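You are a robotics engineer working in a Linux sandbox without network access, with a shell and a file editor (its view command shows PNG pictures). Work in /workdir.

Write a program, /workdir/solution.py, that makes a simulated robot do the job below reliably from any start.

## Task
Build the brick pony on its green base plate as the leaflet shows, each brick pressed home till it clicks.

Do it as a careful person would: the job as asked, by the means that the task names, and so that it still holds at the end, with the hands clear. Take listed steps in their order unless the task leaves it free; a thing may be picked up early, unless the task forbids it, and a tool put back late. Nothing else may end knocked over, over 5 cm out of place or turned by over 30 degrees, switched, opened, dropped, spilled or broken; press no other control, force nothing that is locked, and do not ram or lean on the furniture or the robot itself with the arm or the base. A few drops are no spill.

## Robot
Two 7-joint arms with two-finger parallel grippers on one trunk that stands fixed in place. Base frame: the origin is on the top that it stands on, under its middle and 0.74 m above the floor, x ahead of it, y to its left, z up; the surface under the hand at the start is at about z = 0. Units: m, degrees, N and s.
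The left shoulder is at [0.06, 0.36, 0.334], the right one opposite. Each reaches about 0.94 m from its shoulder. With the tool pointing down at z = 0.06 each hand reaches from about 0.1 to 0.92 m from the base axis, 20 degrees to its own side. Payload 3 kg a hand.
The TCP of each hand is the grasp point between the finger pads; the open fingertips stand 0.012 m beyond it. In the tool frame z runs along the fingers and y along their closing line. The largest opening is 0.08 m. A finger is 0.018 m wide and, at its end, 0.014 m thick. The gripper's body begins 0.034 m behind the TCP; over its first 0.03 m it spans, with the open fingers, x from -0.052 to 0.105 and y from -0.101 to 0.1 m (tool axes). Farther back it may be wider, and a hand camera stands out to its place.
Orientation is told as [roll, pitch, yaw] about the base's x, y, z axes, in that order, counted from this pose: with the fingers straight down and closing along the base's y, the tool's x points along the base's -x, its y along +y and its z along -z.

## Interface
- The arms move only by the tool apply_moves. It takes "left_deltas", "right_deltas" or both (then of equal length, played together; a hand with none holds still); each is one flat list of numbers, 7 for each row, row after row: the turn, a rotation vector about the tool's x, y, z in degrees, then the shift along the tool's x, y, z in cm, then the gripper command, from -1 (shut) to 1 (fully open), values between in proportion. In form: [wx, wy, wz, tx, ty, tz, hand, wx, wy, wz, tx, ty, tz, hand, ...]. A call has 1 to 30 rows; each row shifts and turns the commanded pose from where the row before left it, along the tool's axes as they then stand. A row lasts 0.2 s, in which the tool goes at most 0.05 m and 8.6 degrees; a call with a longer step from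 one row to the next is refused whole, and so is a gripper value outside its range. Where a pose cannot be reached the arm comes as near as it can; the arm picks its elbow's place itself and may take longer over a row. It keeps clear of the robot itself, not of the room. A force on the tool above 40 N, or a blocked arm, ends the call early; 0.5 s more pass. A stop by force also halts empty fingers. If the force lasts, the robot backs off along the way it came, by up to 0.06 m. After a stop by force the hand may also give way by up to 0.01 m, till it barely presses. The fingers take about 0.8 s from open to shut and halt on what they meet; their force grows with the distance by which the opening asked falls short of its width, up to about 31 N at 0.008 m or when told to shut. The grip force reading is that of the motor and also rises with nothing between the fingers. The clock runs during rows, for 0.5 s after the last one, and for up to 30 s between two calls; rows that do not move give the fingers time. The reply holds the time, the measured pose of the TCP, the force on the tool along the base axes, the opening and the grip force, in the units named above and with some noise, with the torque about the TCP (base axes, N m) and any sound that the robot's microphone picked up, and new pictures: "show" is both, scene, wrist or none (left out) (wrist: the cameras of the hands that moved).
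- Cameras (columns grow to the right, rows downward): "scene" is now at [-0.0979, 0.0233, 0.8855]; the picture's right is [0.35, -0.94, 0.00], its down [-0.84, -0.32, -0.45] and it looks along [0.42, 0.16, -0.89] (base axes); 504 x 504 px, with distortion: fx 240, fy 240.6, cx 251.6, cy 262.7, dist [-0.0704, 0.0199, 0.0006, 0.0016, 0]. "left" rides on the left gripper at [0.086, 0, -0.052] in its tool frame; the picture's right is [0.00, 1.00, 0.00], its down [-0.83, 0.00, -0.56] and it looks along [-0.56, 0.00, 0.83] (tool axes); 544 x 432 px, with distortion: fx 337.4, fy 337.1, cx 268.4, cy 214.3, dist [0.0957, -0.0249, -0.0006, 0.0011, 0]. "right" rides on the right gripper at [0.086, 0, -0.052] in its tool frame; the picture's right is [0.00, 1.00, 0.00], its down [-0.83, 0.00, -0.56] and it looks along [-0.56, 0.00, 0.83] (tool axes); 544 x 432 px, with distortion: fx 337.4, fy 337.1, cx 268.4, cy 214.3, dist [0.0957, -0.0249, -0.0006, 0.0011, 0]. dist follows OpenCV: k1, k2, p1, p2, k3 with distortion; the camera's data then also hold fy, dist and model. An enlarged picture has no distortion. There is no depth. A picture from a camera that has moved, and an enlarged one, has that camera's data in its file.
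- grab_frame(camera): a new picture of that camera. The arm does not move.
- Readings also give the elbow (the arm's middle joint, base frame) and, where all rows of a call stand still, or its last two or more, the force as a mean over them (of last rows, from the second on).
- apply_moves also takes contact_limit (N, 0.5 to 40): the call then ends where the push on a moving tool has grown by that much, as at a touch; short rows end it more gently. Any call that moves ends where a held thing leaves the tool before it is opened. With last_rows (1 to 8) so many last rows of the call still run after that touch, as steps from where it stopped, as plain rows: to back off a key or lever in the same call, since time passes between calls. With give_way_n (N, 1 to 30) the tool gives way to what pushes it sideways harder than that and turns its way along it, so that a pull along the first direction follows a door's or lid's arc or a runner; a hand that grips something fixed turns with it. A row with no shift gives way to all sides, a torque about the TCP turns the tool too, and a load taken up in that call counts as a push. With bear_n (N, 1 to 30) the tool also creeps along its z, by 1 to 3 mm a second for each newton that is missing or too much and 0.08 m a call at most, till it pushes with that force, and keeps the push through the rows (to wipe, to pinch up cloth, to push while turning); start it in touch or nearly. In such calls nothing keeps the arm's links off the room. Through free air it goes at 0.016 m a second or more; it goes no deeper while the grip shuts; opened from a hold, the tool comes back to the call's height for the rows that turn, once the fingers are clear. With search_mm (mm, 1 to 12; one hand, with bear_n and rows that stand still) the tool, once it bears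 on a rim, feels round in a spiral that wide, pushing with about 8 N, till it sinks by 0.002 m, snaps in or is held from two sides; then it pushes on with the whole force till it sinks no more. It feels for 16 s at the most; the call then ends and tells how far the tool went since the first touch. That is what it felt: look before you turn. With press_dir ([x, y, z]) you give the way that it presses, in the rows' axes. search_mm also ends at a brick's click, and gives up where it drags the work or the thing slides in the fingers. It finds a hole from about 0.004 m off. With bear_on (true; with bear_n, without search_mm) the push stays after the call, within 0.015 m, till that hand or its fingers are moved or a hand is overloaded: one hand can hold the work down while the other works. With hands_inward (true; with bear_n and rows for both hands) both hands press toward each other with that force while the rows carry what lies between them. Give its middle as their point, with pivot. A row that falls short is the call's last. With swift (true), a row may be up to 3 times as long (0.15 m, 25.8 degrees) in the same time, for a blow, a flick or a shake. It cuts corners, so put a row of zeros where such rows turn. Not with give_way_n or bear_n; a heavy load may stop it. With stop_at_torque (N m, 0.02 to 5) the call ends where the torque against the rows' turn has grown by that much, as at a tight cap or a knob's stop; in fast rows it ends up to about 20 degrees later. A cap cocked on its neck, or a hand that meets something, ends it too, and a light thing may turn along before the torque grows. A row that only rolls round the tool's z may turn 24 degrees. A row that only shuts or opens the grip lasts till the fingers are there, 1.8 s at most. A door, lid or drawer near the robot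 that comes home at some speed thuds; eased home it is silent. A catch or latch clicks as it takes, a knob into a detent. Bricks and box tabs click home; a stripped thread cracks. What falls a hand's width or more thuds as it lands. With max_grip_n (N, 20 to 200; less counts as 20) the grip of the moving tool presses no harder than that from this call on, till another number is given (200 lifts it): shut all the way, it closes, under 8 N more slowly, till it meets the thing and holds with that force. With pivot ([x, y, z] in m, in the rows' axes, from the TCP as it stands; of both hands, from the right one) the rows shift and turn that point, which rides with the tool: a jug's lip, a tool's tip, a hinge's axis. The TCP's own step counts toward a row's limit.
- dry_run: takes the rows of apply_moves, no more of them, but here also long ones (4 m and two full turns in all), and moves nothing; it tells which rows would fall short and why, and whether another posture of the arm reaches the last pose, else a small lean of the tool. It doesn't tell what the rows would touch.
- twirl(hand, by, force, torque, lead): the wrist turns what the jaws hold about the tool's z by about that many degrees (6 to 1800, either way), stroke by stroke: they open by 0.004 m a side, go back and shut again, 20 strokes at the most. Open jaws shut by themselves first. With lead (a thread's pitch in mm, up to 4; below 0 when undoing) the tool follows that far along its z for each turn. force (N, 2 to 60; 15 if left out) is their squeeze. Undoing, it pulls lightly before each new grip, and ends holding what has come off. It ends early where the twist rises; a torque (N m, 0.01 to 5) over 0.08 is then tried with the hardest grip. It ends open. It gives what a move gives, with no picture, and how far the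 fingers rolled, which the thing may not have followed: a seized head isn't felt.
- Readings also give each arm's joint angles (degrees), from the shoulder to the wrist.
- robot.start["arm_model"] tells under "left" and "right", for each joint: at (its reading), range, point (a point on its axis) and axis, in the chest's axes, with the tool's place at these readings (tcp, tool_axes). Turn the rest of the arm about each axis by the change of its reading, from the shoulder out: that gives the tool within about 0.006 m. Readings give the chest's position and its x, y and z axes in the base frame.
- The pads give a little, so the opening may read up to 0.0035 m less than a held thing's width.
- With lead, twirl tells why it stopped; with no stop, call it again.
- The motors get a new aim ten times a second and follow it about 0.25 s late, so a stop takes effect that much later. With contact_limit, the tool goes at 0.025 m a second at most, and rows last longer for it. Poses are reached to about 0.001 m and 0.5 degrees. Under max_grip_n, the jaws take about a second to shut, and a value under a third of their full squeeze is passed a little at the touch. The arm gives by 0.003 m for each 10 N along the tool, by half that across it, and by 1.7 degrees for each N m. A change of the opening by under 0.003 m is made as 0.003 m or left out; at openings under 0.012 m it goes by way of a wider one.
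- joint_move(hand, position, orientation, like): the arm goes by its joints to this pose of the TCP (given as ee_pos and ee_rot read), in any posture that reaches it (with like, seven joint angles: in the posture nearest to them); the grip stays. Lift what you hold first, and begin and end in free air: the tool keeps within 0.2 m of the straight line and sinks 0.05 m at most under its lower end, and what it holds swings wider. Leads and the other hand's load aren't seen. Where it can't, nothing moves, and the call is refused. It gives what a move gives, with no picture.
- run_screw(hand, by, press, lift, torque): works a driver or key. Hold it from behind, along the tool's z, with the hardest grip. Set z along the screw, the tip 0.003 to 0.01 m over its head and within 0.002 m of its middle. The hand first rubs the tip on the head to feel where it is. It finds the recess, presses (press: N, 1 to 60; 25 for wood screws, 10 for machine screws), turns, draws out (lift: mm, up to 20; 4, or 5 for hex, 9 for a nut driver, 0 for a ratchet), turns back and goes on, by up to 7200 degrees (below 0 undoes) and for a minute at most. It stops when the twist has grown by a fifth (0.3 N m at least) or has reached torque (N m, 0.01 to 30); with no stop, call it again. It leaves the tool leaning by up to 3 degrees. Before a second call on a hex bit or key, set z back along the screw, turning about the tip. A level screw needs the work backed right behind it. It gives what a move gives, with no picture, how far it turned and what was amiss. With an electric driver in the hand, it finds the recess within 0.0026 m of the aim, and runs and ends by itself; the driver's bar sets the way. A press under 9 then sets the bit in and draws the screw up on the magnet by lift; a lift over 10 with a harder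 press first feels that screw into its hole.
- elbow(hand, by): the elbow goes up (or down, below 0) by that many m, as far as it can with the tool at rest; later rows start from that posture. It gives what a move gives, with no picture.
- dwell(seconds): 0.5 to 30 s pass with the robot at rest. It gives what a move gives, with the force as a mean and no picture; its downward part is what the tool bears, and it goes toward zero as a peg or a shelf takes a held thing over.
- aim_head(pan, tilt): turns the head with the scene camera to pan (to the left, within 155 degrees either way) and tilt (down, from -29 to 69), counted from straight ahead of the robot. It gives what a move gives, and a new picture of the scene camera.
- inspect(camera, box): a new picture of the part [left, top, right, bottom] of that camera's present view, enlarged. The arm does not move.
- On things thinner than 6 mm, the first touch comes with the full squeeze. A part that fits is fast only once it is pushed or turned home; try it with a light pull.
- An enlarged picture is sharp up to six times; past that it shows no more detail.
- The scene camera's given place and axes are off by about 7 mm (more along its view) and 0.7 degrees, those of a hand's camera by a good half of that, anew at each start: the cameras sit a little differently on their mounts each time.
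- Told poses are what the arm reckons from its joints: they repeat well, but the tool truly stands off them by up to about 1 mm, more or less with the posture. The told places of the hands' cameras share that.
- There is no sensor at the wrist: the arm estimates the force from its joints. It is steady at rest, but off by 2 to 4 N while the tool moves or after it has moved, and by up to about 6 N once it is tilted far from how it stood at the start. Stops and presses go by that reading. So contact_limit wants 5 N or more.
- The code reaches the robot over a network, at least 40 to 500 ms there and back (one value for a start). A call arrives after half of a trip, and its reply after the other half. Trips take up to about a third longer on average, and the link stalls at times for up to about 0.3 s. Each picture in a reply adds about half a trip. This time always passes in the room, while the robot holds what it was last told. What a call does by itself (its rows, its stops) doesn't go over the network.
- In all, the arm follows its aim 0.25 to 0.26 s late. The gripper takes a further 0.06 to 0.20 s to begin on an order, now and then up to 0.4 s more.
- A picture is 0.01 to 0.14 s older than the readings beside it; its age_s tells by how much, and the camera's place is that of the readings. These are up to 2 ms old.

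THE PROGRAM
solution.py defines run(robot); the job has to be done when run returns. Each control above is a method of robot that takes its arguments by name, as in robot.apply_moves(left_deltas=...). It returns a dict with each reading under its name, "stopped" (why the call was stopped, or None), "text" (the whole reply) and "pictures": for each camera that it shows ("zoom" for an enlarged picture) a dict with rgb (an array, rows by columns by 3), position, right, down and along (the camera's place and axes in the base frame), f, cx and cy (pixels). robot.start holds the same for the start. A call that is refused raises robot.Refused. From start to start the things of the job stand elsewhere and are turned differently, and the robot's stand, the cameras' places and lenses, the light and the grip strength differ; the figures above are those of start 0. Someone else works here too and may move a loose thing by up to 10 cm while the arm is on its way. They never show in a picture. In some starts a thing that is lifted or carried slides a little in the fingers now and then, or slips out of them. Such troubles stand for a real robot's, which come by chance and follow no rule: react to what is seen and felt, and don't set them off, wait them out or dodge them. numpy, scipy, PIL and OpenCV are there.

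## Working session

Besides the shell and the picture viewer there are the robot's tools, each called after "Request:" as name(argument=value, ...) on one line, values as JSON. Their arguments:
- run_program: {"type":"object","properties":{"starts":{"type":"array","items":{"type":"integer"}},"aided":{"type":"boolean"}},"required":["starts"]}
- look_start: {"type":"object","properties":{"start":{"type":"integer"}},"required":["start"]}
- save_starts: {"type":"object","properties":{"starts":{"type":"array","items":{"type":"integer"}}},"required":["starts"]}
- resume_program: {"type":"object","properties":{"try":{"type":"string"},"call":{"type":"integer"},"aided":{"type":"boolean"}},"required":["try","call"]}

Start 0 reads:
t: 0.0
left_ee_pos: [0.4581, 0.4911, 0.3132]
left_ee_rot: [0.0, 0.0, 0.0]
left_force: [0.0, 0.0, 0.0]
left_ft_torque: [0.0, 0.0, 0.0]
left_finger_gap: 0.08
left_grasp_force: 0.0
left_joint angles: [-17.8, -21.0, -0.4, 143.8, -0.2, 57.2, -18.1]
left_elbow: [0.0251, 0.349, 0.659]
right_ee_pos: [0.5247, 0.0139, 0.2729]
right_ee_rot: [0.0, 0.0, 0.0]
right_force: [0.0, 0.0, 0.0]
right_ft_torque: [0.0, 0.0, 0.0]
right_finger_gap: 0.08
right_grasp_force: 0.0
right_joint angles: [34.3, 11.6, 4.8, 112.6, -1.1, 55.9, 39.6]
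right_elbow: [0.175, -0.273, 0.6271]
chest position: [-0.0001, -0.0001, 0.3339]
chest axes: [[1.0, 0.0004, 0.0], [-0.0004, 1.0, 0.0], [0.0, 0.0, 1.0]]
head pan, tilt: [20.7, 63.3]
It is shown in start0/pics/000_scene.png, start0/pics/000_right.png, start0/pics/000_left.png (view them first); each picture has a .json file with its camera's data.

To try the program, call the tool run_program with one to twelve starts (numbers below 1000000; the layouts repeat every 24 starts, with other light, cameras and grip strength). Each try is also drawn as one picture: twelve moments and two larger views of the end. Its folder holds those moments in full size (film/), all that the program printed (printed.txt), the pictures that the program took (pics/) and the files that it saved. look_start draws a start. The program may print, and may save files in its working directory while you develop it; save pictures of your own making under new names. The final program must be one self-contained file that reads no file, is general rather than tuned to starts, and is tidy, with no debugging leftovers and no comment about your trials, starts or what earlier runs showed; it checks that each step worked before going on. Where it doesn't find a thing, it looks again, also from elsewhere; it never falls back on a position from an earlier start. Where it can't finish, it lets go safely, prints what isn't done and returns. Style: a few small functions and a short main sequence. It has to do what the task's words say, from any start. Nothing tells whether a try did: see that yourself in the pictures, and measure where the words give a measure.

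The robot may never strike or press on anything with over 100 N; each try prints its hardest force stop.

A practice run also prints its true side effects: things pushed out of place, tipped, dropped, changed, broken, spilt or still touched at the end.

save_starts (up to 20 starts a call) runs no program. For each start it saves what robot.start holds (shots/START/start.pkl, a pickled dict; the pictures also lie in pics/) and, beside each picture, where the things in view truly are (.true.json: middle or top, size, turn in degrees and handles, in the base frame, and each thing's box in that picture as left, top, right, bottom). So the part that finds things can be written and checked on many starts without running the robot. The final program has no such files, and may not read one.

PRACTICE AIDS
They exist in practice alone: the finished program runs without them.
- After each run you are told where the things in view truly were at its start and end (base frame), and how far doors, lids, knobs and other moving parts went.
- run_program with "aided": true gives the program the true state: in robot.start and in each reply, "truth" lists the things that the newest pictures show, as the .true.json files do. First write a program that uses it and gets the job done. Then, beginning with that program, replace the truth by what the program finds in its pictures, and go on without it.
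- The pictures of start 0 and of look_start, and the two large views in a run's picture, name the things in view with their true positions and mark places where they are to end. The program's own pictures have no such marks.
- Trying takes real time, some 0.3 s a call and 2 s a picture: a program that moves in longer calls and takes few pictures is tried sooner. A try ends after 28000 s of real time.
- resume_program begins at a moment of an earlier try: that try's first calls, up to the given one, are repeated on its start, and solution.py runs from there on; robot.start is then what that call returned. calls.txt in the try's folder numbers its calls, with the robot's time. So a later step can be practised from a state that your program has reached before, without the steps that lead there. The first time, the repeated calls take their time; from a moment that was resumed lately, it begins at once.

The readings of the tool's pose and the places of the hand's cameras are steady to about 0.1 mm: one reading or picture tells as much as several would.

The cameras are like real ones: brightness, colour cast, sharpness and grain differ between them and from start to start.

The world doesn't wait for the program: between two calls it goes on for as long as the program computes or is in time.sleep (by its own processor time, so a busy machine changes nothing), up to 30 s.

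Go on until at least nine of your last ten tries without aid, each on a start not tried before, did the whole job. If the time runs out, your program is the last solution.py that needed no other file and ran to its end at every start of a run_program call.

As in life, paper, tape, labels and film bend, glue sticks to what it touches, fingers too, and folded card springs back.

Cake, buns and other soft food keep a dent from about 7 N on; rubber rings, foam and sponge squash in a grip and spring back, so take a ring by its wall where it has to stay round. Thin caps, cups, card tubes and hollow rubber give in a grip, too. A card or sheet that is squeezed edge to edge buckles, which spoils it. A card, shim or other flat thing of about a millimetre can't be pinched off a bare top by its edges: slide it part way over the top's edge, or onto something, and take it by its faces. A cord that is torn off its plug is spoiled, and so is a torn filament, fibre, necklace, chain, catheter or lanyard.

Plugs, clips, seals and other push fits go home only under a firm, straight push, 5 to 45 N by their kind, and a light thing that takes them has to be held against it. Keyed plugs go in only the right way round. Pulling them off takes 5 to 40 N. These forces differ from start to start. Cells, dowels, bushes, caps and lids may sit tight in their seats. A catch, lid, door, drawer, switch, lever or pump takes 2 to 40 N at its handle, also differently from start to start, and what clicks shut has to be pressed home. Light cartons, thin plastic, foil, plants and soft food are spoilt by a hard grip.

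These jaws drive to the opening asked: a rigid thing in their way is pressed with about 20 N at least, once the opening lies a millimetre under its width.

```bash
cd /workdir; ls -laR . | head -50; cat start0/pics/*.json; nproc; free -g; python3 -c "import cv2, scipy, numpy; print(cv2.__version__, scipy.__version__, numpy.__version__)"
```

```text
.:
total 16
drwxr-xr-x  4 agent agent 4096 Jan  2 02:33 .
drwxr-xr-x 22 root  root  4096 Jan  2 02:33 ..
drwxr-xr-x  2 agent agent 4096 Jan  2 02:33 pics
drwxr-xr-x  3 agent agent 4096 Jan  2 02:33 start0

./pics:
total 8
drwxr-xr-x 2 agent agent 4096 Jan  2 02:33 .
drwxr-xr-x 4 agent agent 4096 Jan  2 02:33 ..

./start0:
total 12
drwxr-xr-x 3 agent agent 4096 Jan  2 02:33 .
drwxr-xr-x 4 agent agent 4096 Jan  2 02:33 ..
drwxr-xr-x 2 agent agent 4096 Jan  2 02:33 pics

./start0/pics:
total 936
drwxr-xr-x 2 agent agent   4096 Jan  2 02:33 .
drwxr-xr-x 3 agent agent   4096 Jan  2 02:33 ..
-rw-r--r-- 1 agent agent    275 Jan  1  1970 000_left.json
-rw-r--r-- 1 agent agent 259519 Jan  1  1970 000_left.png
-rw-r--r-- 1 agent agent    273 Jan  1  1970 000_right.json
-rw-r--r-- 1 agent agent 313750 Jan  1  1970 000_right.png
-rw-r--r-- 1 agent agent    276 Jan  1  1970 000_scene.json
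-rw-r--r-- 1 agent agent 357812 Jan  1  1970 000_scene.png
{"position": [0.3718, 0.4915, 0.3648], "right": [-0.0008, 1.0, 0.0022], "down": [0.8266, -0.0006, 0.5629], "along": [0.5629, 0.0023, -0.8266], "f": 337.4, "cx": 268.4, "cy": 214.3, "fy": 337.1, "dist": [0.0957, -0.0249, -0.0006, 0.0011, 0], "model": "radial", "age_s": 0.048}{"position": [0.4374, 0.0139, 0.325], "right": [-0.0003, 1.0, 0.002], "down": [0.8271, -0.0009, 0.5621], "along": [0.5621, 0.0018, -0.8271], "f": 337.4, "cx": 268.4, "cy": 214.3, "fy": 337.1, "dist": [0.0957, -0.0249, -0.0006, 0.0011, 0], "model": "radial", "age_s": 0.028}{"position": [-0.0979, 0.0233, 0.8855], "right": [0.3532, -0.9355, 0.0], "down": [-0.836, -0.3157, -0.4488], "along": [0.4199, 0.1585, -0.8936], "f": 240.0, "cx": 251.6, "cy": 262.7, "fy": 240.6, "dist": [-0.0704, 0.0199, 0.0006, 0.0016, 0], "model": "radial", "age_s": 0.027}2
               total        used        free      shared  buff/cache   available
Mem:               3           0           3           0           0           3
Swap:              0           0           0
4.12.0 1.16.1 2.3.5
```

View /workdir/start0/pics/000_scene.png

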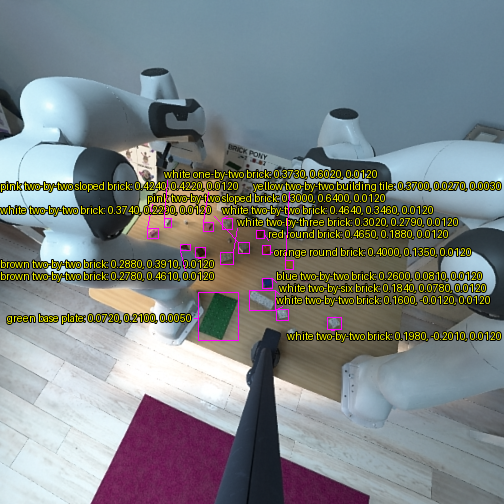

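View /workdir/start0/pics/000_right.png

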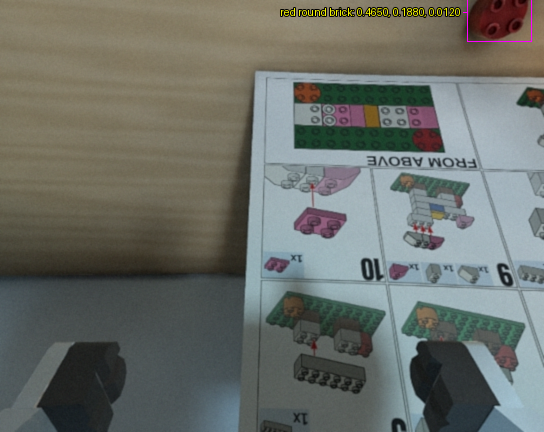

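View /workdir/start0/pics/000_left.png

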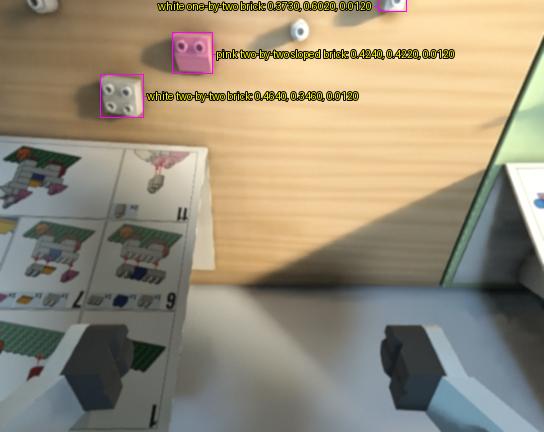

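Request:
save_starts(starts=[0,1,2,3,4,5,6,7,8,9,10,11,12,13,14,15,16,17,18,19])

```text
shots/0: start.pkl, pics/000_scene.true.json, pics/000_right.true.json, pics/000_left.true.json
shots/1: start.pkl, pics/000_scene.true.json, pics/000_right.true.json, pics/000_left.true.json
shots/2: start.pkl, pics/000_scene.true.json, pics/000_right.true.json, pics/000_left.true.json
shots/3: start.pkl, pics/000_scene.true.json, pics/000_right.true.json, pics/000_left.true.json
shots/4: start.pkl, pics/000_scene.true.json, pics/000_right.true.json, pics/000_left.true.json
shots/5: start.pkl, pics/000_scene.true.json, pics/000_right.true.json, pics/000_left.true.json
shots/6: start.pkl, pics/000_scene.true.json, pics/000_right.true.json, pics/000_left.true.json
shots/7: start.pkl, pics/000_scene.true.json, pics/000_right.true.json, pics/000_left.true.json
shots/8: start.pkl, pics/000_scene.true.json, pics/000_right.true.json, pics/000_left.true.json
shots/9: start.pkl, pics/000_scene.true.json, pics/000_right.true.json, pics/000_left.true.json
shots/10: start.pkl, pics/000_scene.true.json, pics/000_right.true.json, pics/000_left.true.json
shots/11: start.pkl, pics/000_scene.true.json, pics/000_right.true.json, pics/000_left.true.json
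shots/12: start.pkl, pics/000_scene.true.json, pics/000_right.true.json, pics/000_left.true.json
shots/13: start.pkl, pics/000_scene.true.json, pics/000_right.true.json, pics/000_left.true.json
shots/14: start.pkl, pics/000_scene.true.json, pics/000_right.true.json, pics/000_left.true.json
shots/15: start.pkl, pics/000_scene.true.json, pics/000_right.true.json, pics/000_left.true.json
shots/16: start.pkl, pics/000_scene.true.json, pics/000_right.true.json, pics/000_left.true.json
shots/17: start.pkl, pics/000_scene.true.json, pics/000_right.true.json, pics/000_left.true.json
shots/18: start.pkl, pics/000_scene.true.json, pics/000_right.true.json, pics/000_left.true.json
shots/19: start.pkl, pics/000_scene.true.json, pics/000_right.true.json, pics/000_left.true.json
```

Request:
save_starts(starts=[20,21,22,23])

```text
shots/20: start.pkl, pics/000_scene.true.json, pics/000_right.true.json, pics/000_left.true.json
shots/21: start.pkl, pics/000_scene.true.json, pics/000_right.true.json, pics/000_left.true.json
shots/22: start.pkl, pics/000_scene.true.json, pics/000_right.true.json, pics/000_left.true.json
shots/23: start.pkl, pics/000_scene.true.json, pics/000_right.true.json, pics/000_left.true.json
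```

```bash
cd /workdir; ls shots/0 shots/0/pics; cat shots/0/pics/000_scene.true.json; python3 -c "
import pickle
s=pickle.load(open('shots/0/start.pkl','rb'))
for k,v in s.items():
    if k=='pictures':
        for c,p in v.items(): print(c,{a:(b if a!='rgb' else b.shape) for a,b in p.items()})
    else: print(k,':',v)
"
```

```text
shots/0:
pics
start.pkl

shots/0/pics:
000_left.json
000_left.png
000_left.true.json
000_right.json
000_right.png
000_right.true.json
000_scene.json
000_scene.png
000_scene.true.json
{"time_s": 0.0, "things": [{"name": "green base plate", "centre": [0.072, 0.21, 0.005], "size": [0.16, 0.096, 0.011], "yaw": 1.0, "tilt": 0, "foot_top_z": [0.0, 0.011], "box": [198, 292, 238, 340]}, {"name": "orange round brick", "centre": [0.4, 0.135, 0.012], "size": [0.032, 0.032, 0.023], "yaw": -102.0, "tilt": 0, "foot_top_z": [0.0, 0.023], "box": [262, 245, 270, 254]}, {"name": "red round brick", "centre": [0.465, 0.188, 0.012], "size": [0.032, 0.032, 0.023], "yaw": -171.0, "tilt": 0, "foot_top_z": [0.0, 0.023], "box": [256, 230, 264, 238]}, {"name": "brown two-by-two brick", "centre": [0.288, 0.391, 0.012], "size": [0.032, 0.032, 0.023], "yaw": -32.0, "tilt": 0, "foot_top_z": [0.0, 0.023], "box": [195, 247, 205, 257]}, {"name": "brown two-by-two brick", "centre": [0.278, 0.461, 0.012], "size": [0.032, 0.032, 0.023], "yaw": -43.0, "tilt": 0, "foot_top_z": [0.0, 0.023], "box": [180, 244, 190, 250]}, {"name": "white two-by-two brick", "centre": [0.16, -0.012, 0.012], "size": [0.032, 0.032, 0.023], "yaw": 124.0, "tilt": 0, "foot_top_z": [0.0, 0.023], "box": [276, 309, 288, 320]}, {"name": "white two-by-two brick", "centre": [0.198, -0.201, 0.012], "size": [0.032, 0.032, 0.023], "yaw": 48.0, "tilt": 0, "foot_top_z": [0.0, 0.023], "box": [327, 317, 341, 329]},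 {"name": "white two-by-six brick", "centre": [0.184, 0.078, 0.012], "size": [0.096, 0.032, 0.023], "yaw": 80.0, "tilt": 0, "foot_top_z": [0.0, 0.023], "box": [249, 290, 275, 310]}, {"name": "white two-by-three brick", "centre": [0.302, 0.279, 0.012], "size": [0.048, 0.032, 0.023], "yaw": 128.0, "tilt": 0, "foot_top_z": [0.0, 0.023], "box": [220, 252, 233, 264]}, {"name": "blue two-by-two brick", "centre": [0.26, 0.081, 0.012], "size": [0.032, 0.032, 0.023], "yaw": -58.0, "tilt": 0, "foot_top_z": [0.0, 0.023], "box": [262, 278, 272, 288]}, {"name": "white two-by-two brick", "centre": [0.464, 0.346, 0.012], "size": [0.032, 0.032, 0.023], "yaw": -8.0, "tilt": 0, "foot_top_z": [0.0, 0.023], "box": [222, 218, 232, 229]}, {"name": "pink two-by-two sloped brick", "centre": [0.3, 0.64, 0.012], "size": [0.032, 0.032, 0.023], "yaw": 67.0, "tilt": 0, "foot_top_z": [0.0, 0.023], "box": [147, 228, 158, 238]}, {"name": "yellow two-by-two building tile", "centre": [0.37, 0.027, 0.003], "size": [0.032, 0.032, 0.006], "yaw": -171.0, "tilt": 0, "foot_top_z": [0.0, 0.006], "box": [285, 260, 293, 269]}, {"name": "white two-by-two brick", "centre": [0.374, 0.229, 0.012], "size": [0.032, 0.032, 0.023], "yaw": 58.0, "tilt": 0, "foot_top_z": [0.0, 0.023], "box": [238, 242, 249, 253]}, {"name": "pink two-by-two sloped brick", "centre": [0.424, 0.422, 0.012], "size": [0.032, 0.032, 0.023], "yaw": -2.0, "tilt": 0, "foot_top_z": [0.0, 0.023], "box": [203, 222, 213, 231]}, {"name": "white one-by-two brick", "centre": [0.373, 0.602, 0.012], "size": [0.032, 0.016, 0.023], "yaw": -2.0, "tilt": 0, "foot_top_z": [0.0, 0.023], "box": [164, 218, 171, 227]}]}stopped : None
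text : t: 0.0
left_ee_pos: [0.4581, 0.4911, 0.3132]
left_ee_rot: [0.0, 0.0, 0.0]
left_force: [0.0, 0.0, 0.0]
left_ft_torque: [0.0, 0.0, 0.0]
left_finger_gap: 0.08
left_grasp_force: 0.0
left_joint angles: [-17.8, -21.0, -0.4, 143.8, -0.2, 57.2, -18.1]
left_elbow: [0.0251, 0.349, 0.659]
right_ee_pos: [0.5247, 0.0139, 0.2729]
right_ee_rot: [0.0, 0.0, 0.0]
right_force: [0.0, 0.0, 0.0]
right_ft_torque: [0.0, 0.0, 0.0]
right_finger_gap: 0.08
right_grasp_force: 0.0
right_joint angles: [34.3, 11.6, 4.8, 112.6, -1.1, 55.9, 39.6]
right_elbow: [0.175, -0.273, 0.6271]
chest position: [-0.0001, -0.0001, 0.3339]
chest axes: [[1.0, 0.0004, 0.0], [-0.0004, 1.0, 0.0], [0.0, 0.0, 1.0]]
head pan, tilt: [20.7, 63.3]
t : 0.0
left_ee_pos : [0.4581, 0.4911, 0.3132]
left_ee_rot : [0.0, 0.0, 0.0]
left_force : [0.0, 0.0, 0.0]
left_ft_torque : [0.0, 0.0, 0.0]
left_finger_gap : 0.08
left_grasp_force : 0.0
left_joint angles : [-17.8, -21.0, -0.4, 143.8, -0.2, 57.2, -18.1]
left_elbow : [0.0251, 0.349, 0.659]
right_ee_pos : [0.5247, 0.0139, 0.2729]
right_ee_rot : [0.0, 0.0, 0.0]
right_force : [0.0, 0.0, 0.0]
right_ft_torque : [0.0, 0.0, 0.0]
right_finger_gap : 0.08
right_grasp_force : 0.0
right_joint angles : [34.3, 11.6, 4.8, 112.6, -1.1, 55.9, 39.6]
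right_elbow : [0.175, -0.273, 0.6271]
chest position : [-0.0001, -0.0001, 0.3339]
chest axes : [[1.0, 0.0004, 0.0], [-0.0004, 1.0, 0.0], [0.0, 0.0, 1.0]]
head pan, tilt : [20.7, 63.3]
scene {'position': array([-0.0979,  0.0233,  0.8855]), 'right': array([ 0.3532, -0.9355,  0.    ]), 'down': array([-0.836 , -0.3157, -0.4488]), 'along': array([ 0.4199,  0.1585, -0.8936]), 'f': 240.0, 'cx': 251.6, 'cy': 262.7, 'fy': 240.6, 'dist': array([-0.0704,  0.0199,  0.0006,  0.0016,  0.    ]), 'model': 'radial', 'age_s': 0.027, 'rgb': (504, 504, 3)}
right {'position': array([0.4374, 0.0139, 0.325 ]), 'right': array([-3.e-04,  1.e+00,  2.e-03]), 'down': array([ 0.8271, -0.0009,  0.5621]), 'along': array([ 0.5621,  0.0018, -0.8271]), 'f': 337.4, 'cx': 268.4, 'cy': 214.3, 'fy': 337.1, 'dist': array([ 0.0957, -0.0249, -0.0006,  0.0011,  0.    ]), 'model': 'radial', 'age_s': 0.028, 'rgb': (432, 544, 3)}
left {'position': array([0.3718, 0.4915, 0.3648]), 'right': array([-8.0e-04,  1.0e+00,  2.2e-03]), 'down': array([ 8.266e-01, -6.000e-04,  5.629e-01]), 'along': array([ 0.5629,  0.0023, -0.8266]), 'f': 337.4, 'cx': 268.4, 'cy': 214.3, 'fy': 337.1, 'dist': array([ 0.0957, -0.0249, -0.0006,  0.0011,  0.    ]), 'model': 'radial', 'age_s': 0.048, 'rgb': (432, 544, 3)}
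arm_model : {'left': {'at': [-17.8, -20.99, -0.39, 143.79, -0.18, 57.17, -18.05], 'range': [[-164.0, 164.0], [-99.0, 99.0], [-164.0, 164.0], [6.0, 174.0], [-164.0, 164.0], [-33.0, 179.0], [-209.0, 119.0]], 'point': [[0.06, 0.36, 0.0], [0.06, 0.36, 0.0], [-0.0478, 0.3254, 0.2951], [0.0254, 0.3495, 0.3246], [0.3746, 0.4637, 0.186], [0.3746, 0.4637, 0.186], [0.4584, 0.491, 0.079]], 'axis': [[0.0, 0.0, -1.0], [-0.3056, 0.9521, 0.0], [0.3411, 0.1095, -0.9336], [-0.3117, 0.9502, -0.0024], [-0.7991, -0.2607, 0.5417], [-0.3101, 0.9507, 0.0002], [-0.0004, -0.0003, 1.0]], 'slides': [False, False, False, False, False, False, False], 'tcp': [0.4584, 0.491, -0.021], 'tool_axes': [[-1.0, -0.0001, -0.0004], [-0.0001, 1.0, 0.0003], [0.0004, 0.0003, -1.0]]}, 'right': {'at': [34.28, 11.6, 4.76, 112.58, -1.14, 55.87, 39.6], 'range': [[-164.0, 164.0], [-99.0, 99.0], [-164.0, 164.0], [6.0, 174.0], [-164.0, 164.0], [-33.0, 179.0], [-209.0, 119.0]], 'point': [[0.06, -0.36, 0.0], [0.06, -0.36, 0.0], [0.1125, -0.3242, 0.3096], [0.1752, -0.2732, 0.293], [0.4568, -0.0424, 0.1458], [0.4568, -0.0424, 0.1458], [0.5246, 0.0137, 0.0388]], 'axis': [[0.0, 0.0, 1.0], [-0.5632, 0.8263, 0.0], [0.1662, 0.1133, 0.9796], [-0.6285, 0.7776, 0.0167], [0.6378, 0.5275, -0.5612], [-0.6372, 0.7707, 0.0003], [-0.0003, 0.0001, -1.0]], 'slides': [False, False, False, False, False, False, False], 'tcp': [0.5246, 0.0137, -0.0612], 'tool_axes': [[-1.0, 0.0004, 0.0003], [0.0004, 1.0, 0.0001], [-0.0003, 0.0001, -1.0]]}}
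```

```bash
cd /workdir; mkdir -p v; cat > tools.py <<'EOF'
import pickle, json, numpy as np, cv2
from PIL import Image
def load(s): return pickle.load(open(f'/workdir/shots/{s}/start.pkl','rb'))
def truth(s,c='scene'): return json.load(open(f'/workdir/shots/{s}/pics/000_{c}.true.json'))['things']
def sheet(ims, cols, path, scale=1):
    h=max(i.shape[0] for i in ims); w=max(i.shape[1] for i in ims)
    rows=(len(ims)+cols-1)//cols
    S=np.zeros((rows*h,cols*w,3),np.uint8)
    for k,i in enumerate(ims):
        r,c=divmod(k,cols); S[r*h:r*h+i.shape[0],c*w:c*w+i.shape[1]]=i
    if scale!=1: S=cv2.resize(S,None,fx=scale,fy=scale,interpolation=cv2.INTER_AREA if scale<1 else cv2.INTER_CUBIC)
    Image.fromarray(S).save(path)
EOF
python3 -c "
from tools import *
sheet([load(s)['pictures']['scene']['rgb'][60:400] for s in range(12)],3,'v/a.png')
sheet([load(s)['pictures']['scene']['rgb'][60:400] for s in range(12,24)],3,'v/b.png')
for s in range(24):
    T=truth(s); st=load(s)
    print(s,len(T),st['left_ee_pos'],st['right_ee_pos'],st['head pan, tilt'],st['chest position'])
    print('   ',[(t['centre'],t['size'],t['yaw']) for t in T if 'base' in t['name']])
import collections
for s in range(24):
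    print(s, sorted(collections.Counter(t['name'].replace(' brick','').replace('two-by-','2x') for t in truth(s)).items()))
"
```

```text
0 16 [0.4581, 0.4911, 0.3132] [0.5247, 0.0139, 0.2729] [20.7, 63.3] [-0.0001, -0.0001, 0.3339]
    [([0.072, 0.21, 0.005], [0.16, 0.096, 0.011], 1.0)]
1 16 [0.4911, 0.4584, 0.2775] [0.4853, 0.0066, 0.3342] [5.2, 65.6] [-0.0, -0.0001, 0.3339]
    [([0.304, 0.082, 0.005], [0.16, 0.096, 0.011], 78.0)]
2 16 [0.5785, 0.3343, 0.3395] [0.5565, -0.1449, 0.2915] [-7.0, 68.5] [0.0, 0.0002, 0.334]
    [([0.398, -0.106, 0.005], [0.16, 0.096, 0.011], 16.0)]
3 16 [0.4835, 0.2837, 0.2875] [0.6403, -0.1968, 0.2794] [13.8, 64.9] [-0.0001, -0.0, 0.334]
    [([0.408, -0.104, 0.005], [0.16, 0.096, 0.011], -5.0)]
4 16 [0.6386, 0.155, 0.2349] [0.5789, -0.3371, 0.3271] [-15.7, 68.8] [0.0001, 0.0, 0.3339]
    [([0.297, -0.187, 0.005], [0.16, 0.096, 0.011], -78.0)]
5 16 [0.5903, 0.2562, 0.2525] [0.5276, -0.1885, 0.2654] [2.5, 65.3] [0.0, -0.0001, 0.3341]
    [([0.255, -0.028, 0.005], [0.16, 0.096, 0.011], -63.0)]
6 16 [0.436, 0.4713, 0.2562] [0.5191, 0.0357, 0.3444] [12.9, 62.9] [-0.0001, -0.0001, 0.3339]
    [([0.306, 0.141, 0.005], [0.16, 0.096, 0.011], -92.0)]
7 16 [0.4615, 0.2379, 0.3345] [0.5433, -0.1771, 0.2867] [-18.5, 60.8] [-0.0001, 0.0, 0.334]
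    [([0.331, -0.252, 0.005], [0.16, 0.096, 0.011], -96.0)]
8 16 [0.4439, 0.4727, 0.3259] [0.5373, 0.054, 0.2734] [20.6, 62.1] [0.0, -0.0, 0.334]
    [([0.377, 0.176, 0.005], [0.16, 0.096, 0.011], -6.0)]
9 16 [0.6453, 0.1638, 0.2852] [0.5398, -0.2833, 0.2581] [-9.5, 66.1] [-0.0, -0.0, 0.3339]
    [([0.303, -0.113, 0.005], [0.16, 0.096, 0.011], -180.0)]
10 16 [0.5584, 0.3986, 0.332] [0.6481, -0.0893, 0.276] [-4.1, 67.1] [0.0001, -0.0001, 0.3339]
    [([0.396, -0.26, 0.005], [0.16, 0.096, 0.011], 55.0)]
11 16 [0.5283, 0.4028, 0.3127] [0.6196, -0.1121, 0.3259] [-2.2, 66.0] [-0.0001, 0.0001, 0.3341]
    [([0.188, 0.164, 0.005], [0.16, 0.096, 0.011], 22.0)]
12 16 [0.4014, 0.5522, 0.2853] [0.6139, 0.0023, 0.2392] [20.3, 65.4] [-0.0001, 0.0001, 0.3342]
    [([0.214, 0.325, 0.005], [0.16, 0.096, 0.011], -100.0)]
13 16 [0.3855, 0.4574, 0.3171] [0.6014, 0.0173, 0.3219] [4.1, 63.3] [0.0, 0.0001, 0.334]
    [([0.411, -0.062, 0.005], [0.16, 0.096, 0.011], -46.0)]
14 16 [0.5476, 0.3747, 0.2939] [0.5699, -0.1254, 0.2577] [-1.4, 68.7] [-0.0001, -0.0001, 0.3341]
    [([0.411, -0.223, 0.005], [0.16, 0.096, 0.011], -84.0)]
15 16 [0.5482, 0.115, 0.3064] [0.4905, -0.3632, 0.3335] [-13.0, 64.8] [0.0002, -0.0, 0.3341]
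    [([0.185, -0.197, 0.005], [0.16, 0.096, 0.011], 22.0)]
16 16 [0.5733, 0.1089, 0.3041] [0.4823, -0.358, 0.3331] [-12.9, 65.1] [-0.0, 0.0001, 0.3339]
    [([0.314, -0.114, 0.005], [0.16, 0.096, 0.011], -82.0)]
17 16 [0.5381, 0.1034, 0.3148] [0.508, -0.2469, 0.3103] [-16.0, 61.7] [0.0001, -0.0, 0.334]
    [([0.285, -0.188, 0.005], [0.16, 0.096, 0.011], 83.0)]
18 16 [0.4849, 0.0109, 0.2388] [0.4978, -0.3931, 0.3291] [-6.1, 63.1] [-0.0002, 0.0002, 0.3341]
    [([0.411, -0.345, 0.005], [0.16, 0.096, 0.011], -95.0)]
19 16 [0.5577, 0.374, 0.2367] [0.5811, -0.0791, 0.235] [-11.5, 64.4] [0.0002, -0.0, 0.3341]
    [([0.299, -0.103, 0.005], [0.16, 0.096, 0.011], -90.0)]
20 16 [0.4702, 0.417, 0.3021] [0.5551, -0.0721, 0.2832] [-1.9, 63.4] [0.0001, -0.0, 0.3341]
    [([0.296, -0.01, 0.005], [0.16, 0.096, 0.011], 114.0)]
21 16 [0.5539, 0.3795, 0.2678] [0.6153, -0.1235, 0.3208] [4.8, 66.2] [0.0001, 0.0001, 0.334]
    [([0.179, -0.039, 0.005], [0.16, 0.096, 0.011], 9.0)]
22 16 [0.4509, 0.4982, 0.3191] [0.4812, 0.0637, 0.273] [6.4, 63.4] [-0.0001, -0.0, 0.334]
    [([0.403, 0.004, 0.005], [0.16, 0.096, 0.011], 43.0)]
23 16 [0.5022, 0.4794, 0.253] [0.5609, -0.0629, 0.2734] [12.8, 67.1] [-0.0001, 0.0002, 0.334]
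    [([0.35, -0.075, 0.005], [0.16, 0.096, 0.011], -108.0)]
0 [('blue 2xtwo', 1), ('brown 2xtwo', 2), ('green base plate', 1), ('orange round', 1), ('pink 2xtwo sloped', 2), ('red round', 1), ('white 2xsix', 1), ('white 2xthree', 1), ('white 2xtwo', 4), ('white one-by-two', 1), ('yellow 2xtwo building tile', 1)]
1 [('blue 2xtwo', 1), ('brown 2xtwo', 2), ('green base plate', 1), ('pink 2xtwo sloped', 2), ('red round', 1), ('white 2xsix', 1), ('white 2xthree', 2), ('white 2xtwo', 4), ('white one-by-two', 1), ('yellow 2xtwo building tile', 1)]
2 [('blue 2xtwo', 1), ('brown 2xtwo', 2), ('green base plate', 1), ('orange round', 1), ('pink 2xtwo sloped', 2), ('red round', 1), ('white 2xsix', 1), ('white 2xthree', 2), ('white 2xtwo', 4), ('yellow 2xtwo building tile', 1)]
3 [('blue 2xtwo', 1), ('brown 2xtwo', 2), ('green base plate', 1), ('orange round', 1), ('pink 2xtwo sloped', 1), ('red round', 1), ('white 2xsix', 1), ('white 2xthree', 2), ('white 2xtwo', 4), ('white one-by-two', 1), ('yellow 2xtwo building tile', 1)]
4 [('blue 2xtwo', 1), ('brown 2xtwo', 2), ('green base plate', 1), ('orange round', 1), ('pink 2xtwo sloped', 2), ('red round', 1), ('white 2xthree', 2), ('white 2xtwo', 4), ('white one-by-two', 1), ('yellow 2xtwo building tile', 1)]
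5 [('blue 2xtwo', 1), ('brown 2xtwo', 2), ('green base plate', 1), ('orange round', 1), ('pink 2xtwo sloped', 2), ('red round', 1), ('white 2xsix', 1), ('white 2xthree', 1), ('white 2xtwo', 4), ('white one-by-two', 1), ('yellow 2xtwo building tile', 1)]
6 [('blue 2xtwo', 1), ('brown 2xtwo', 1), ('green base plate', 1), ('orange round', 1), ('pink 2xtwo building plate', 1), ('pink 2xtwo sloped', 2), ('white 2xsix', 1), ('white 2xthree', 2), ('white 2xtwo', 3), ('white 2xtwo sloped', 1), ('white one-by-two', 1), ('yellow 2xtwo building tile', 1)]
7 [('blue 2xtwo', 1), ('brown 2xtwo', 2), ('green base plate', 1), ('orange round', 1), ('pink 2xtwo sloped', 2), ('red round', 1), ('white 2xsix', 1), ('white 2xthree', 2), ('white 2xtwo', 3), ('white one-by-two', 1), ('yellow 2xtwo building tile', 1)]
8 [('blue 2xtwo', 1), ('brown 2xtwo', 2), ('green base plate', 1), ('orange round', 1), ('pink 2xtwo sloped', 2), ('red round', 1), ('white 2xsix', 1), ('white 2xthree', 2), ('white 2xtwo', 3), ('white one-by-two', 1), ('yellow 2xtwo building tile', 1)]
9 [('blue 2xtwo', 1), ('brown 2xtwo', 2), ('green base plate', 1), ('orange round', 1), ('pink 2xtwo sloped', 2), ('red round', 1), ('white 2xsix', 1), ('white 2xthree', 2), ('white 2xtwo', 4), ('yellow 2xtwo building tile', 1)]
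10 [('blue 2xtwo', 1), ('brown 2xtwo', 2), ('green base plate', 1), ('orange round', 1), ('pink 2xtwo sloped', 2), ('red round', 1), ('white 2xsix', 1), ('white 2xthree', 2), ('white 2xtwo', 3), ('white one-by-two', 1), ('yellow 2xtwo building tile', 1)]
11 [('blue 2xtwo', 1), ('brown 2xtwo', 2), ('green base plate', 1), ('orange round', 1), ('pink 2xtwo sloped', 1), ('red round', 1), ('white 2xsix', 1), ('white 2xthree', 2), ('white 2xtwo', 4), ('white one-by-two', 1), ('yellow 2xtwo building tile', 1)]
12 [('blue 2xtwo', 1), ('brown 2xtwo', 2), ('green base plate', 1), ('orange round', 1), ('pink 2xtwo sloped', 2), ('red round', 1), ('white 2xsix', 1), ('white 2xthree', 2), ('white 2xtwo', 3), ('white one-by-two', 1), ('yellow 2xtwo building tile', 1)]
13 [('blue 2xtwo', 1), ('brown 2xtwo', 2), ('green base plate', 1), ('orange round', 1), ('pink 2xtwo sloped', 2), ('red round', 1), ('white 2xsix', 1), ('white 2xthree', 2), ('white 2xtwo', 4), ('yellow 2xtwo building tile', 1)]
14 [('blue 2xtwo', 1), ('brown 2xtwo', 2), ('green base plate', 1), ('orange round', 1), ('pink 2xtwo sloped', 2), ('red round', 1), ('white 2xsix', 1), ('white 2xthree', 2), ('white 2xtwo', 4), ('yellow 2xtwo building tile', 1)]
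15 [('blue 2xtwo', 1), ('brown 2xtwo', 2), ('green base plate', 1), ('orange round', 1), ('pink 2xtwo sloped', 2), ('red round', 1), ('white 2xsix', 1), ('white 2xthree', 2), ('white 2xtwo', 4), ('yellow 2xtwo building tile', 1)]
16 [('blue 2xtwo', 1), ('brown 2xtwo', 2), ('green base plate', 1), ('orange round', 1), ('pink 2xtwo sloped', 2), ('red round', 1), ('white 2xsix', 1), ('white 2xthree', 2), ('white 2xtwo', 4), ('yellow 2xtwo building tile', 1)]
17 [('brown 2xtwo', 2), ('green base plate', 1), ('orange round', 1), ('pink 2xtwo sloped', 2), ('red round', 1), ('white 2xthree', 2), ('white 2xtwo', 4), ('white 2xtwo sloped', 1), ('white one-by-two', 1), ('yellow 2xtwo building tile', 1)]
18 [('blue 2xtwo', 1), ('brown 2xtwo', 2), ('green base plate', 1), ('orange round', 1), ('pink 2xtwo sloped', 2), ('red round', 1), ('white 2xsix', 1), ('white 2xthree', 2), ('white 2xtwo', 4), ('white one-by-two', 1)]
19 [('blue 2xtwo', 1), ('brown 2xtwo', 2), ('green base plate', 1), ('orange round', 1), ('pink 2xtwo sloped', 2), ('red round', 1), ('white 2xsix', 1), ('white 2xthree', 2), ('white 2xtwo', 4), ('yellow 2xtwo building tile', 1)]
20 [('blue 2xtwo', 1), ('brown 2xtwo', 2), ('green base plate', 1), ('orange round', 1), ('pink 2xtwo sloped', 1), ('red round', 1), ('white 2xsix', 1), ('white 2xthree', 2), ('white 2xtwo', 4), ('white one-by-two', 1), ('yellow 2xtwo building tile', 1)]
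21 [('blue 2xtwo', 1), ('brown 2xtwo', 2), ('green base plate', 1), ('orange round', 1), ('pink 2xtwo sloped', 2), ('red round', 1), ('white 2xsix', 1), ('white 2xthree', 2), ('white 2xtwo', 3), ('white one-by-two', 1), ('yellow 2xtwo building tile', 1)]
22 [('blue 2xtwo', 1), ('brown 2xtwo', 2), ('green base plate', 1), ('orange round', 1), ('pink 2xtwo sloped', 2), ('red round', 1), ('white 2xsix', 1), ('white 2xthree', 2), ('white 2xtwo', 4), ('yellow 2xtwo building tile', 1)]
23 [('blue 2xtwo', 1), ('brown 2xtwo', 2), ('green base plate', 1), ('orange round', 1), ('pink 2xtwo sloped', 2), ('white 2xsix', 1), ('white 2xthree', 2), ('white 2xtwo', 4), ('white one-by-two', 1), ('yellow 2xtwo building tile', 1)]
```

View /workdir/v/a.png

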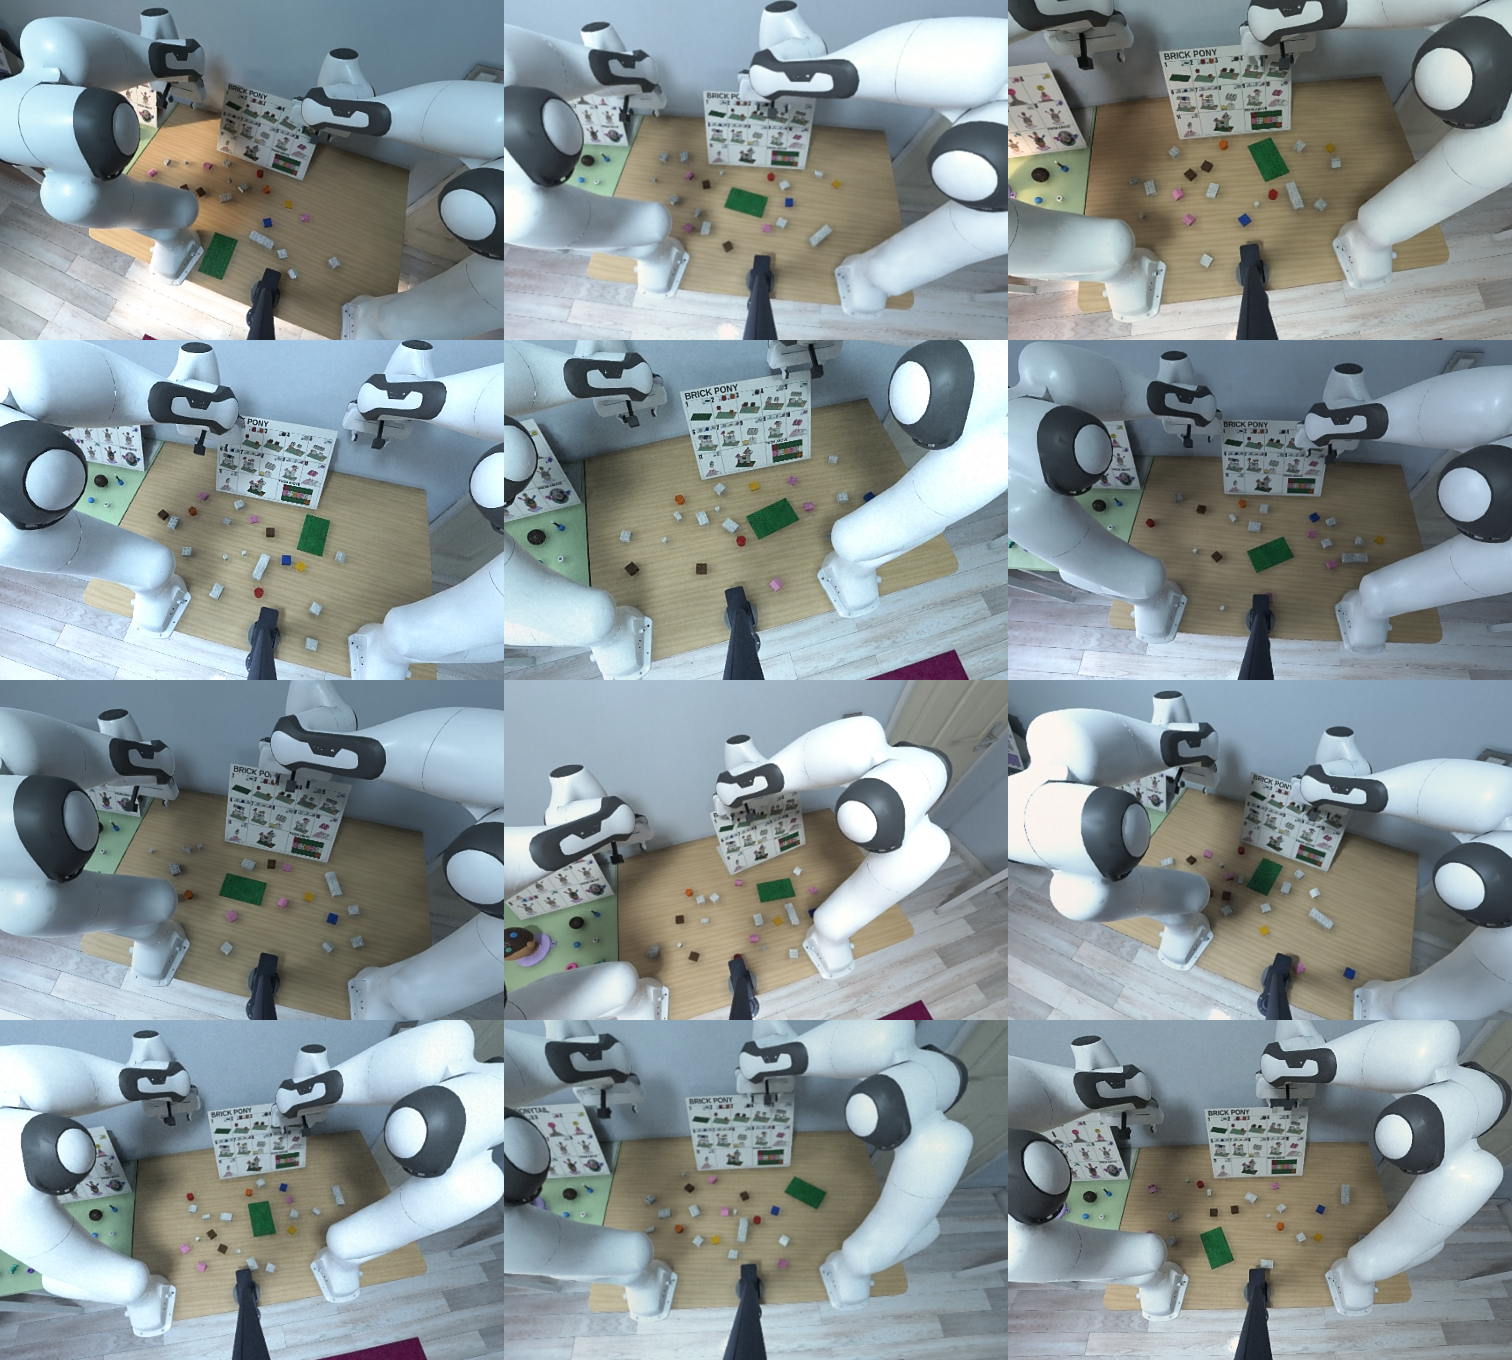

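```bash
cd /workdir; cat > solution.py <<'EOF'
import numpy as np, cv2
from PIL import Image
def run(robot):
    s=robot.start
    r=robot.joint_move(hand='left',position=[0.3,0.6,0.35],orientation=[0,0,0])
    r=robot.joint_move(hand='right',position=[0.3,-0.6,0.35],orientation=[0,0,0])
    r=robot.aim_head(pan=0,tilt=55)
    print(r['text'])
    for x in range(180,330,42):
        for y in range(130,260,42):
            r=robot.inspect(camera='scene',box=[x,y,x+63,y+63])
    print(r['text'], {k:(v if k!='rgb' else v.shape) for k,v in r['pictures']['zoom'].items()})
    r=robot.inspect(camera='scene',box=[170,130,340,300])
    print(r['text'], {k:(v if k!='rgb' else v.shape) for k,v in r['pictures']['zoom'].items()})
EOF
```

```text
(no output)
```

Request:
run_program(starts=[1], aided=true)

```text
start 1: the program ran to its end; ended at 14 s after 20 calls; force stops 0; side effects: none; picture: runs/003_start1/film.png
truly, at the start (base frame, m): green base plate middle [0.304, 0.082, 0.005], turned 78.0 degrees; red round brick middle [0.427, -0.011, 0.012], turned -46.0 degrees; brown two-by-two brick middle [0.115, 0.131, 0.012], turned 125.0 degrees; brown two-by-two brick middle [0.367, 0.257, 0.012], turned 109.0 degrees; white two-by-two brick middle [0.226, -0.065, 0.012], turned -22.0 degrees; white two-by-two brick middle [0.392, -0.07, 0.012], turned -147.0 degrees; white two-by-six brick middle [0.188, -0.213, 0.012], turned 134.0 degrees; white two-by-three brick middle [0.177, 0.222, 0.012], turned -5.0 degrees; blue two-by-two brick middle [0.316, -0.091, 0.012], turned 92.0 degrees; white two-by-two brick middle [0.488, 0.474, 0.012], turned -16.0 degrees; pink two-by-two sloped brick middle [0.173, 0.292, 0.012], turned -25.0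 degrees; yellow two-by-two building tile middle [0.422, -0.29, 0.003], turned 141.0 degrees; white two-by-two brick middle [0.284, 0.375, 0.012], turned -35.0 degrees; white two-by-three brick middle [0.497, 0.381, 0.012], turned -157.0 degrees; pink two-by-two sloped brick middle [0.404, 0.34, 0.012], turned 64.0 degrees; white one-by-two brick middle [0.236, 0.268, 0.012], turned 167.0 degrees
truly, at the end (base frame, m): green base plate middle [0.304, 0.082, 0.005], turned 78.0 degrees; red round brick middle [0.427, -0.011, 0.012], turned -46.0 degrees; brown two-by-two brick middle [0.115, 0.131, 0.012], turned 125.0 degrees; brown two-by-two brick middle [0.367, 0.257, 0.012], turned 109.0 degrees; white two-by-two brick middle [0.226, -0.065, 0.012], turned -22.0 degrees; white two-by-two brick middle [0.392, -0.07, 0.012], turned -147.0 degrees; white two-by-six brick middle [0.188, -0.213, 0.012], turned 134.0 degrees; white two-by-three brick middle [0.177, 0.222, 0.012], turned -5.0 degrees; blue two-by-two brick middle [0.316, -0.091, 0.012], turned 92.0 degrees; white two-by-two brick middle [0.488, 0.474, 0.012], turned -16.0 degrees; pink two-by-two sloped brick middle [0.173, 0.292, 0.012], turned -25.0 degrees; yellow two-by-two building tile middle [0.422, -0.29, 0.003], turned 141.0 degrees; white two-by-two brick middle [0.284, 0.375, 0.012], turned -35.0 degrees; white two-by-three brick middle [0.497, 0.381, 0.012], turned -157.0 degrees; pink two-by-two sloped brick middle [0.404, 0.34, 0.012], turned 64.0 degrees; white one-by-two brick middle [0.236, 0.268, 0.012], turned 167.0 degrees
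t: 5.8
left_ee_pos: [0.2997, 0.6002, 0.3498]
left_ee_rot: [0.0, -0.1, 0.0]
left_force: [1.2, 4.2, -1.2]
left_ft_torque: [-0.54, 0.07, -0.04]
left_finger_gap: 0.0799
left_grasp_force: 0.0
left_joint angles: [-33.0, -39.6, -10.8, 152.0, -7.3, 67.2, -38.5]
left_elbow: [-0.0649, 0.2969, 0.6291]
right_ee_pos: [0.2998, -0.5996, 0.35]
right_ee_rot: [0.1, 0.1, 0.1]
right_force: [0.0, -1.5, -0.6]
right_ft_torque: [0.3, -0.11, 0.03]
right_finger_gap: 0.0799
right_grasp_force: 0.1
right_joint angles: [5.5, -53.4, -41.9, 149.8, -33.2, 77.8, -14.7]
right_elbow: [-0.1511, -0.4357, 0.5719]
chest position: [-0.0, -0.0001, 0.3339]
chest axes: [[1.0, 0.0, 0.0], [0.0, 1.0, 0.0], [0.0, 0.0, 1.0]]
head pan, tilt: [-0.1, 55.0]
7.76 times; it has an f, cx and cy of its own {'position': array([-8.32e-02, -1.00e-04,  8.96e-01]), 'right': array([-0.0013, -1.    ,  0.    ]), 'down': array([-0.8189,  0.0011, -0.5739]), 'along': array([ 5.739e-01, -7.000e-04, -8.189e-01]), 'f': 1837.5, 'cx': -423.2, 'cy': 56.9, 'age_s': 0.118, 'rgb': (504, 504, 3)}
2.88 times; it has an f, cx and cy of its own {'position': array([-8.32e-02, -1.00e-04,  8.96e-01]), 'right': array([-0.0013, -1.    ,  0.    ]), 'down': array([-0.8189,  0.0011, -0.5739]), 'along': array([ 5.739e-01, -7.000e-04, -8.189e-01]), 'f': 681.7, 'cx': 242.6, 'cy': 394.2, 'age_s': 0.11, 'rgb': (504, 504, 3)}
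```

```bash
cd /workdir; ls runs/003_start1 runs/003_start1/*/; cat runs/003_start1/calls.txt | head -30; python3 -c "
from tools import *
import glob
fs=sorted(glob.glob('runs/003_start1/pics/*.png'))
print(fs)
"
```

```text
runs/003_start1:
calls.txt
film
film.png
pics
printed.txt
solution.py

runs/003_start1/film/:
00_0s.png
01_0s.png
02_6s.png
03_6s.png
04_6s.png
05_6s.png
06_11s.png
07_11s.png
08_11s.png
09_11s.png
10_14s.png
11_14s.png

runs/003_start1/pics/:
000_left.json
000_left.png
000_right.json
000_right.png
000_scene.json
000_scene.png
003_scene.json
003_scene.png
004_zoom.json
004_zoom.png
005_zoom.json
005_zoom.png
006_zoom.json
006_zoom.png
007_zoom.json
007_zoom.png
008_zoom.json
008_zoom.png
009_zoom.json
009_zoom.png
010_zoom.json
010_zoom.png
011_zoom.json
011_zoom.png
012_zoom.json
012_zoom.png
013_zoom.json
013_zoom.png
014_zoom.json
014_zoom.png
016_zoom.json
016_zoom.png
017_zoom.json
017_zoom.png
018_zoom.json
018_zoom.png
019_zoom.json
019_zoom.png
020_zoom.json
020_zoom.png
021_zoom.json
021_zoom.png
1 1.6 s joint_move
2 4.3 s joint_move
3 5.8 s aim_head
4 6.3 s inspect
5 6.8 s inspect
6 7.2 s inspect
7 7.7 s inspect
8 8.2 s inspect
9 8.6 s inspect
10 9.1 s inspect
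11 9.5 s inspect
12 10.0 s inspect
13 10.6 s inspect
14 11.1 s inspect
15 11.6 s inspect
16 12.1 s inspect
17 12.5 s inspect
18 13.1 s inspect
19 13.6 s inspect
20 14.1 s inspect
['runs/003_start1/pics/000_left.png', 'runs/003_start1/pics/000_right.png', 'runs/003_start1/pics/000_scene.png', 'runs/003_start1/pics/003_scene.png', 'runs/003_start1/pics/004_zoom.png', 'runs/003_start1/pics/005_zoom.png', 'runs/003_start1/pics/006_zoom.png', 'runs/003_start1/pics/007_zoom.png', 'runs/003_start1/pics/008_zoom.png', 'runs/003_start1/pics/009_zoom.png', 'runs/003_start1/pics/010_zoom.png', 'runs/003_start1/pics/011_zoom.png', 'runs/003_start1/pics/012_zoom.png', 'runs/003_start1/pics/013_zoom.png', 'runs/003_start1/pics/014_zoom.png', 'runs/003_start1/pics/016_zoom.png', 'runs/003_start1/pics/017_zoom.png', 'runs/003_start1/pics/018_zoom.png', 'runs/003_start1/pics/019_zoom.png', 'runs/003_start1/pics/020_zoom.png', 'runs/003_start1/pics/021_zoom.png']
```

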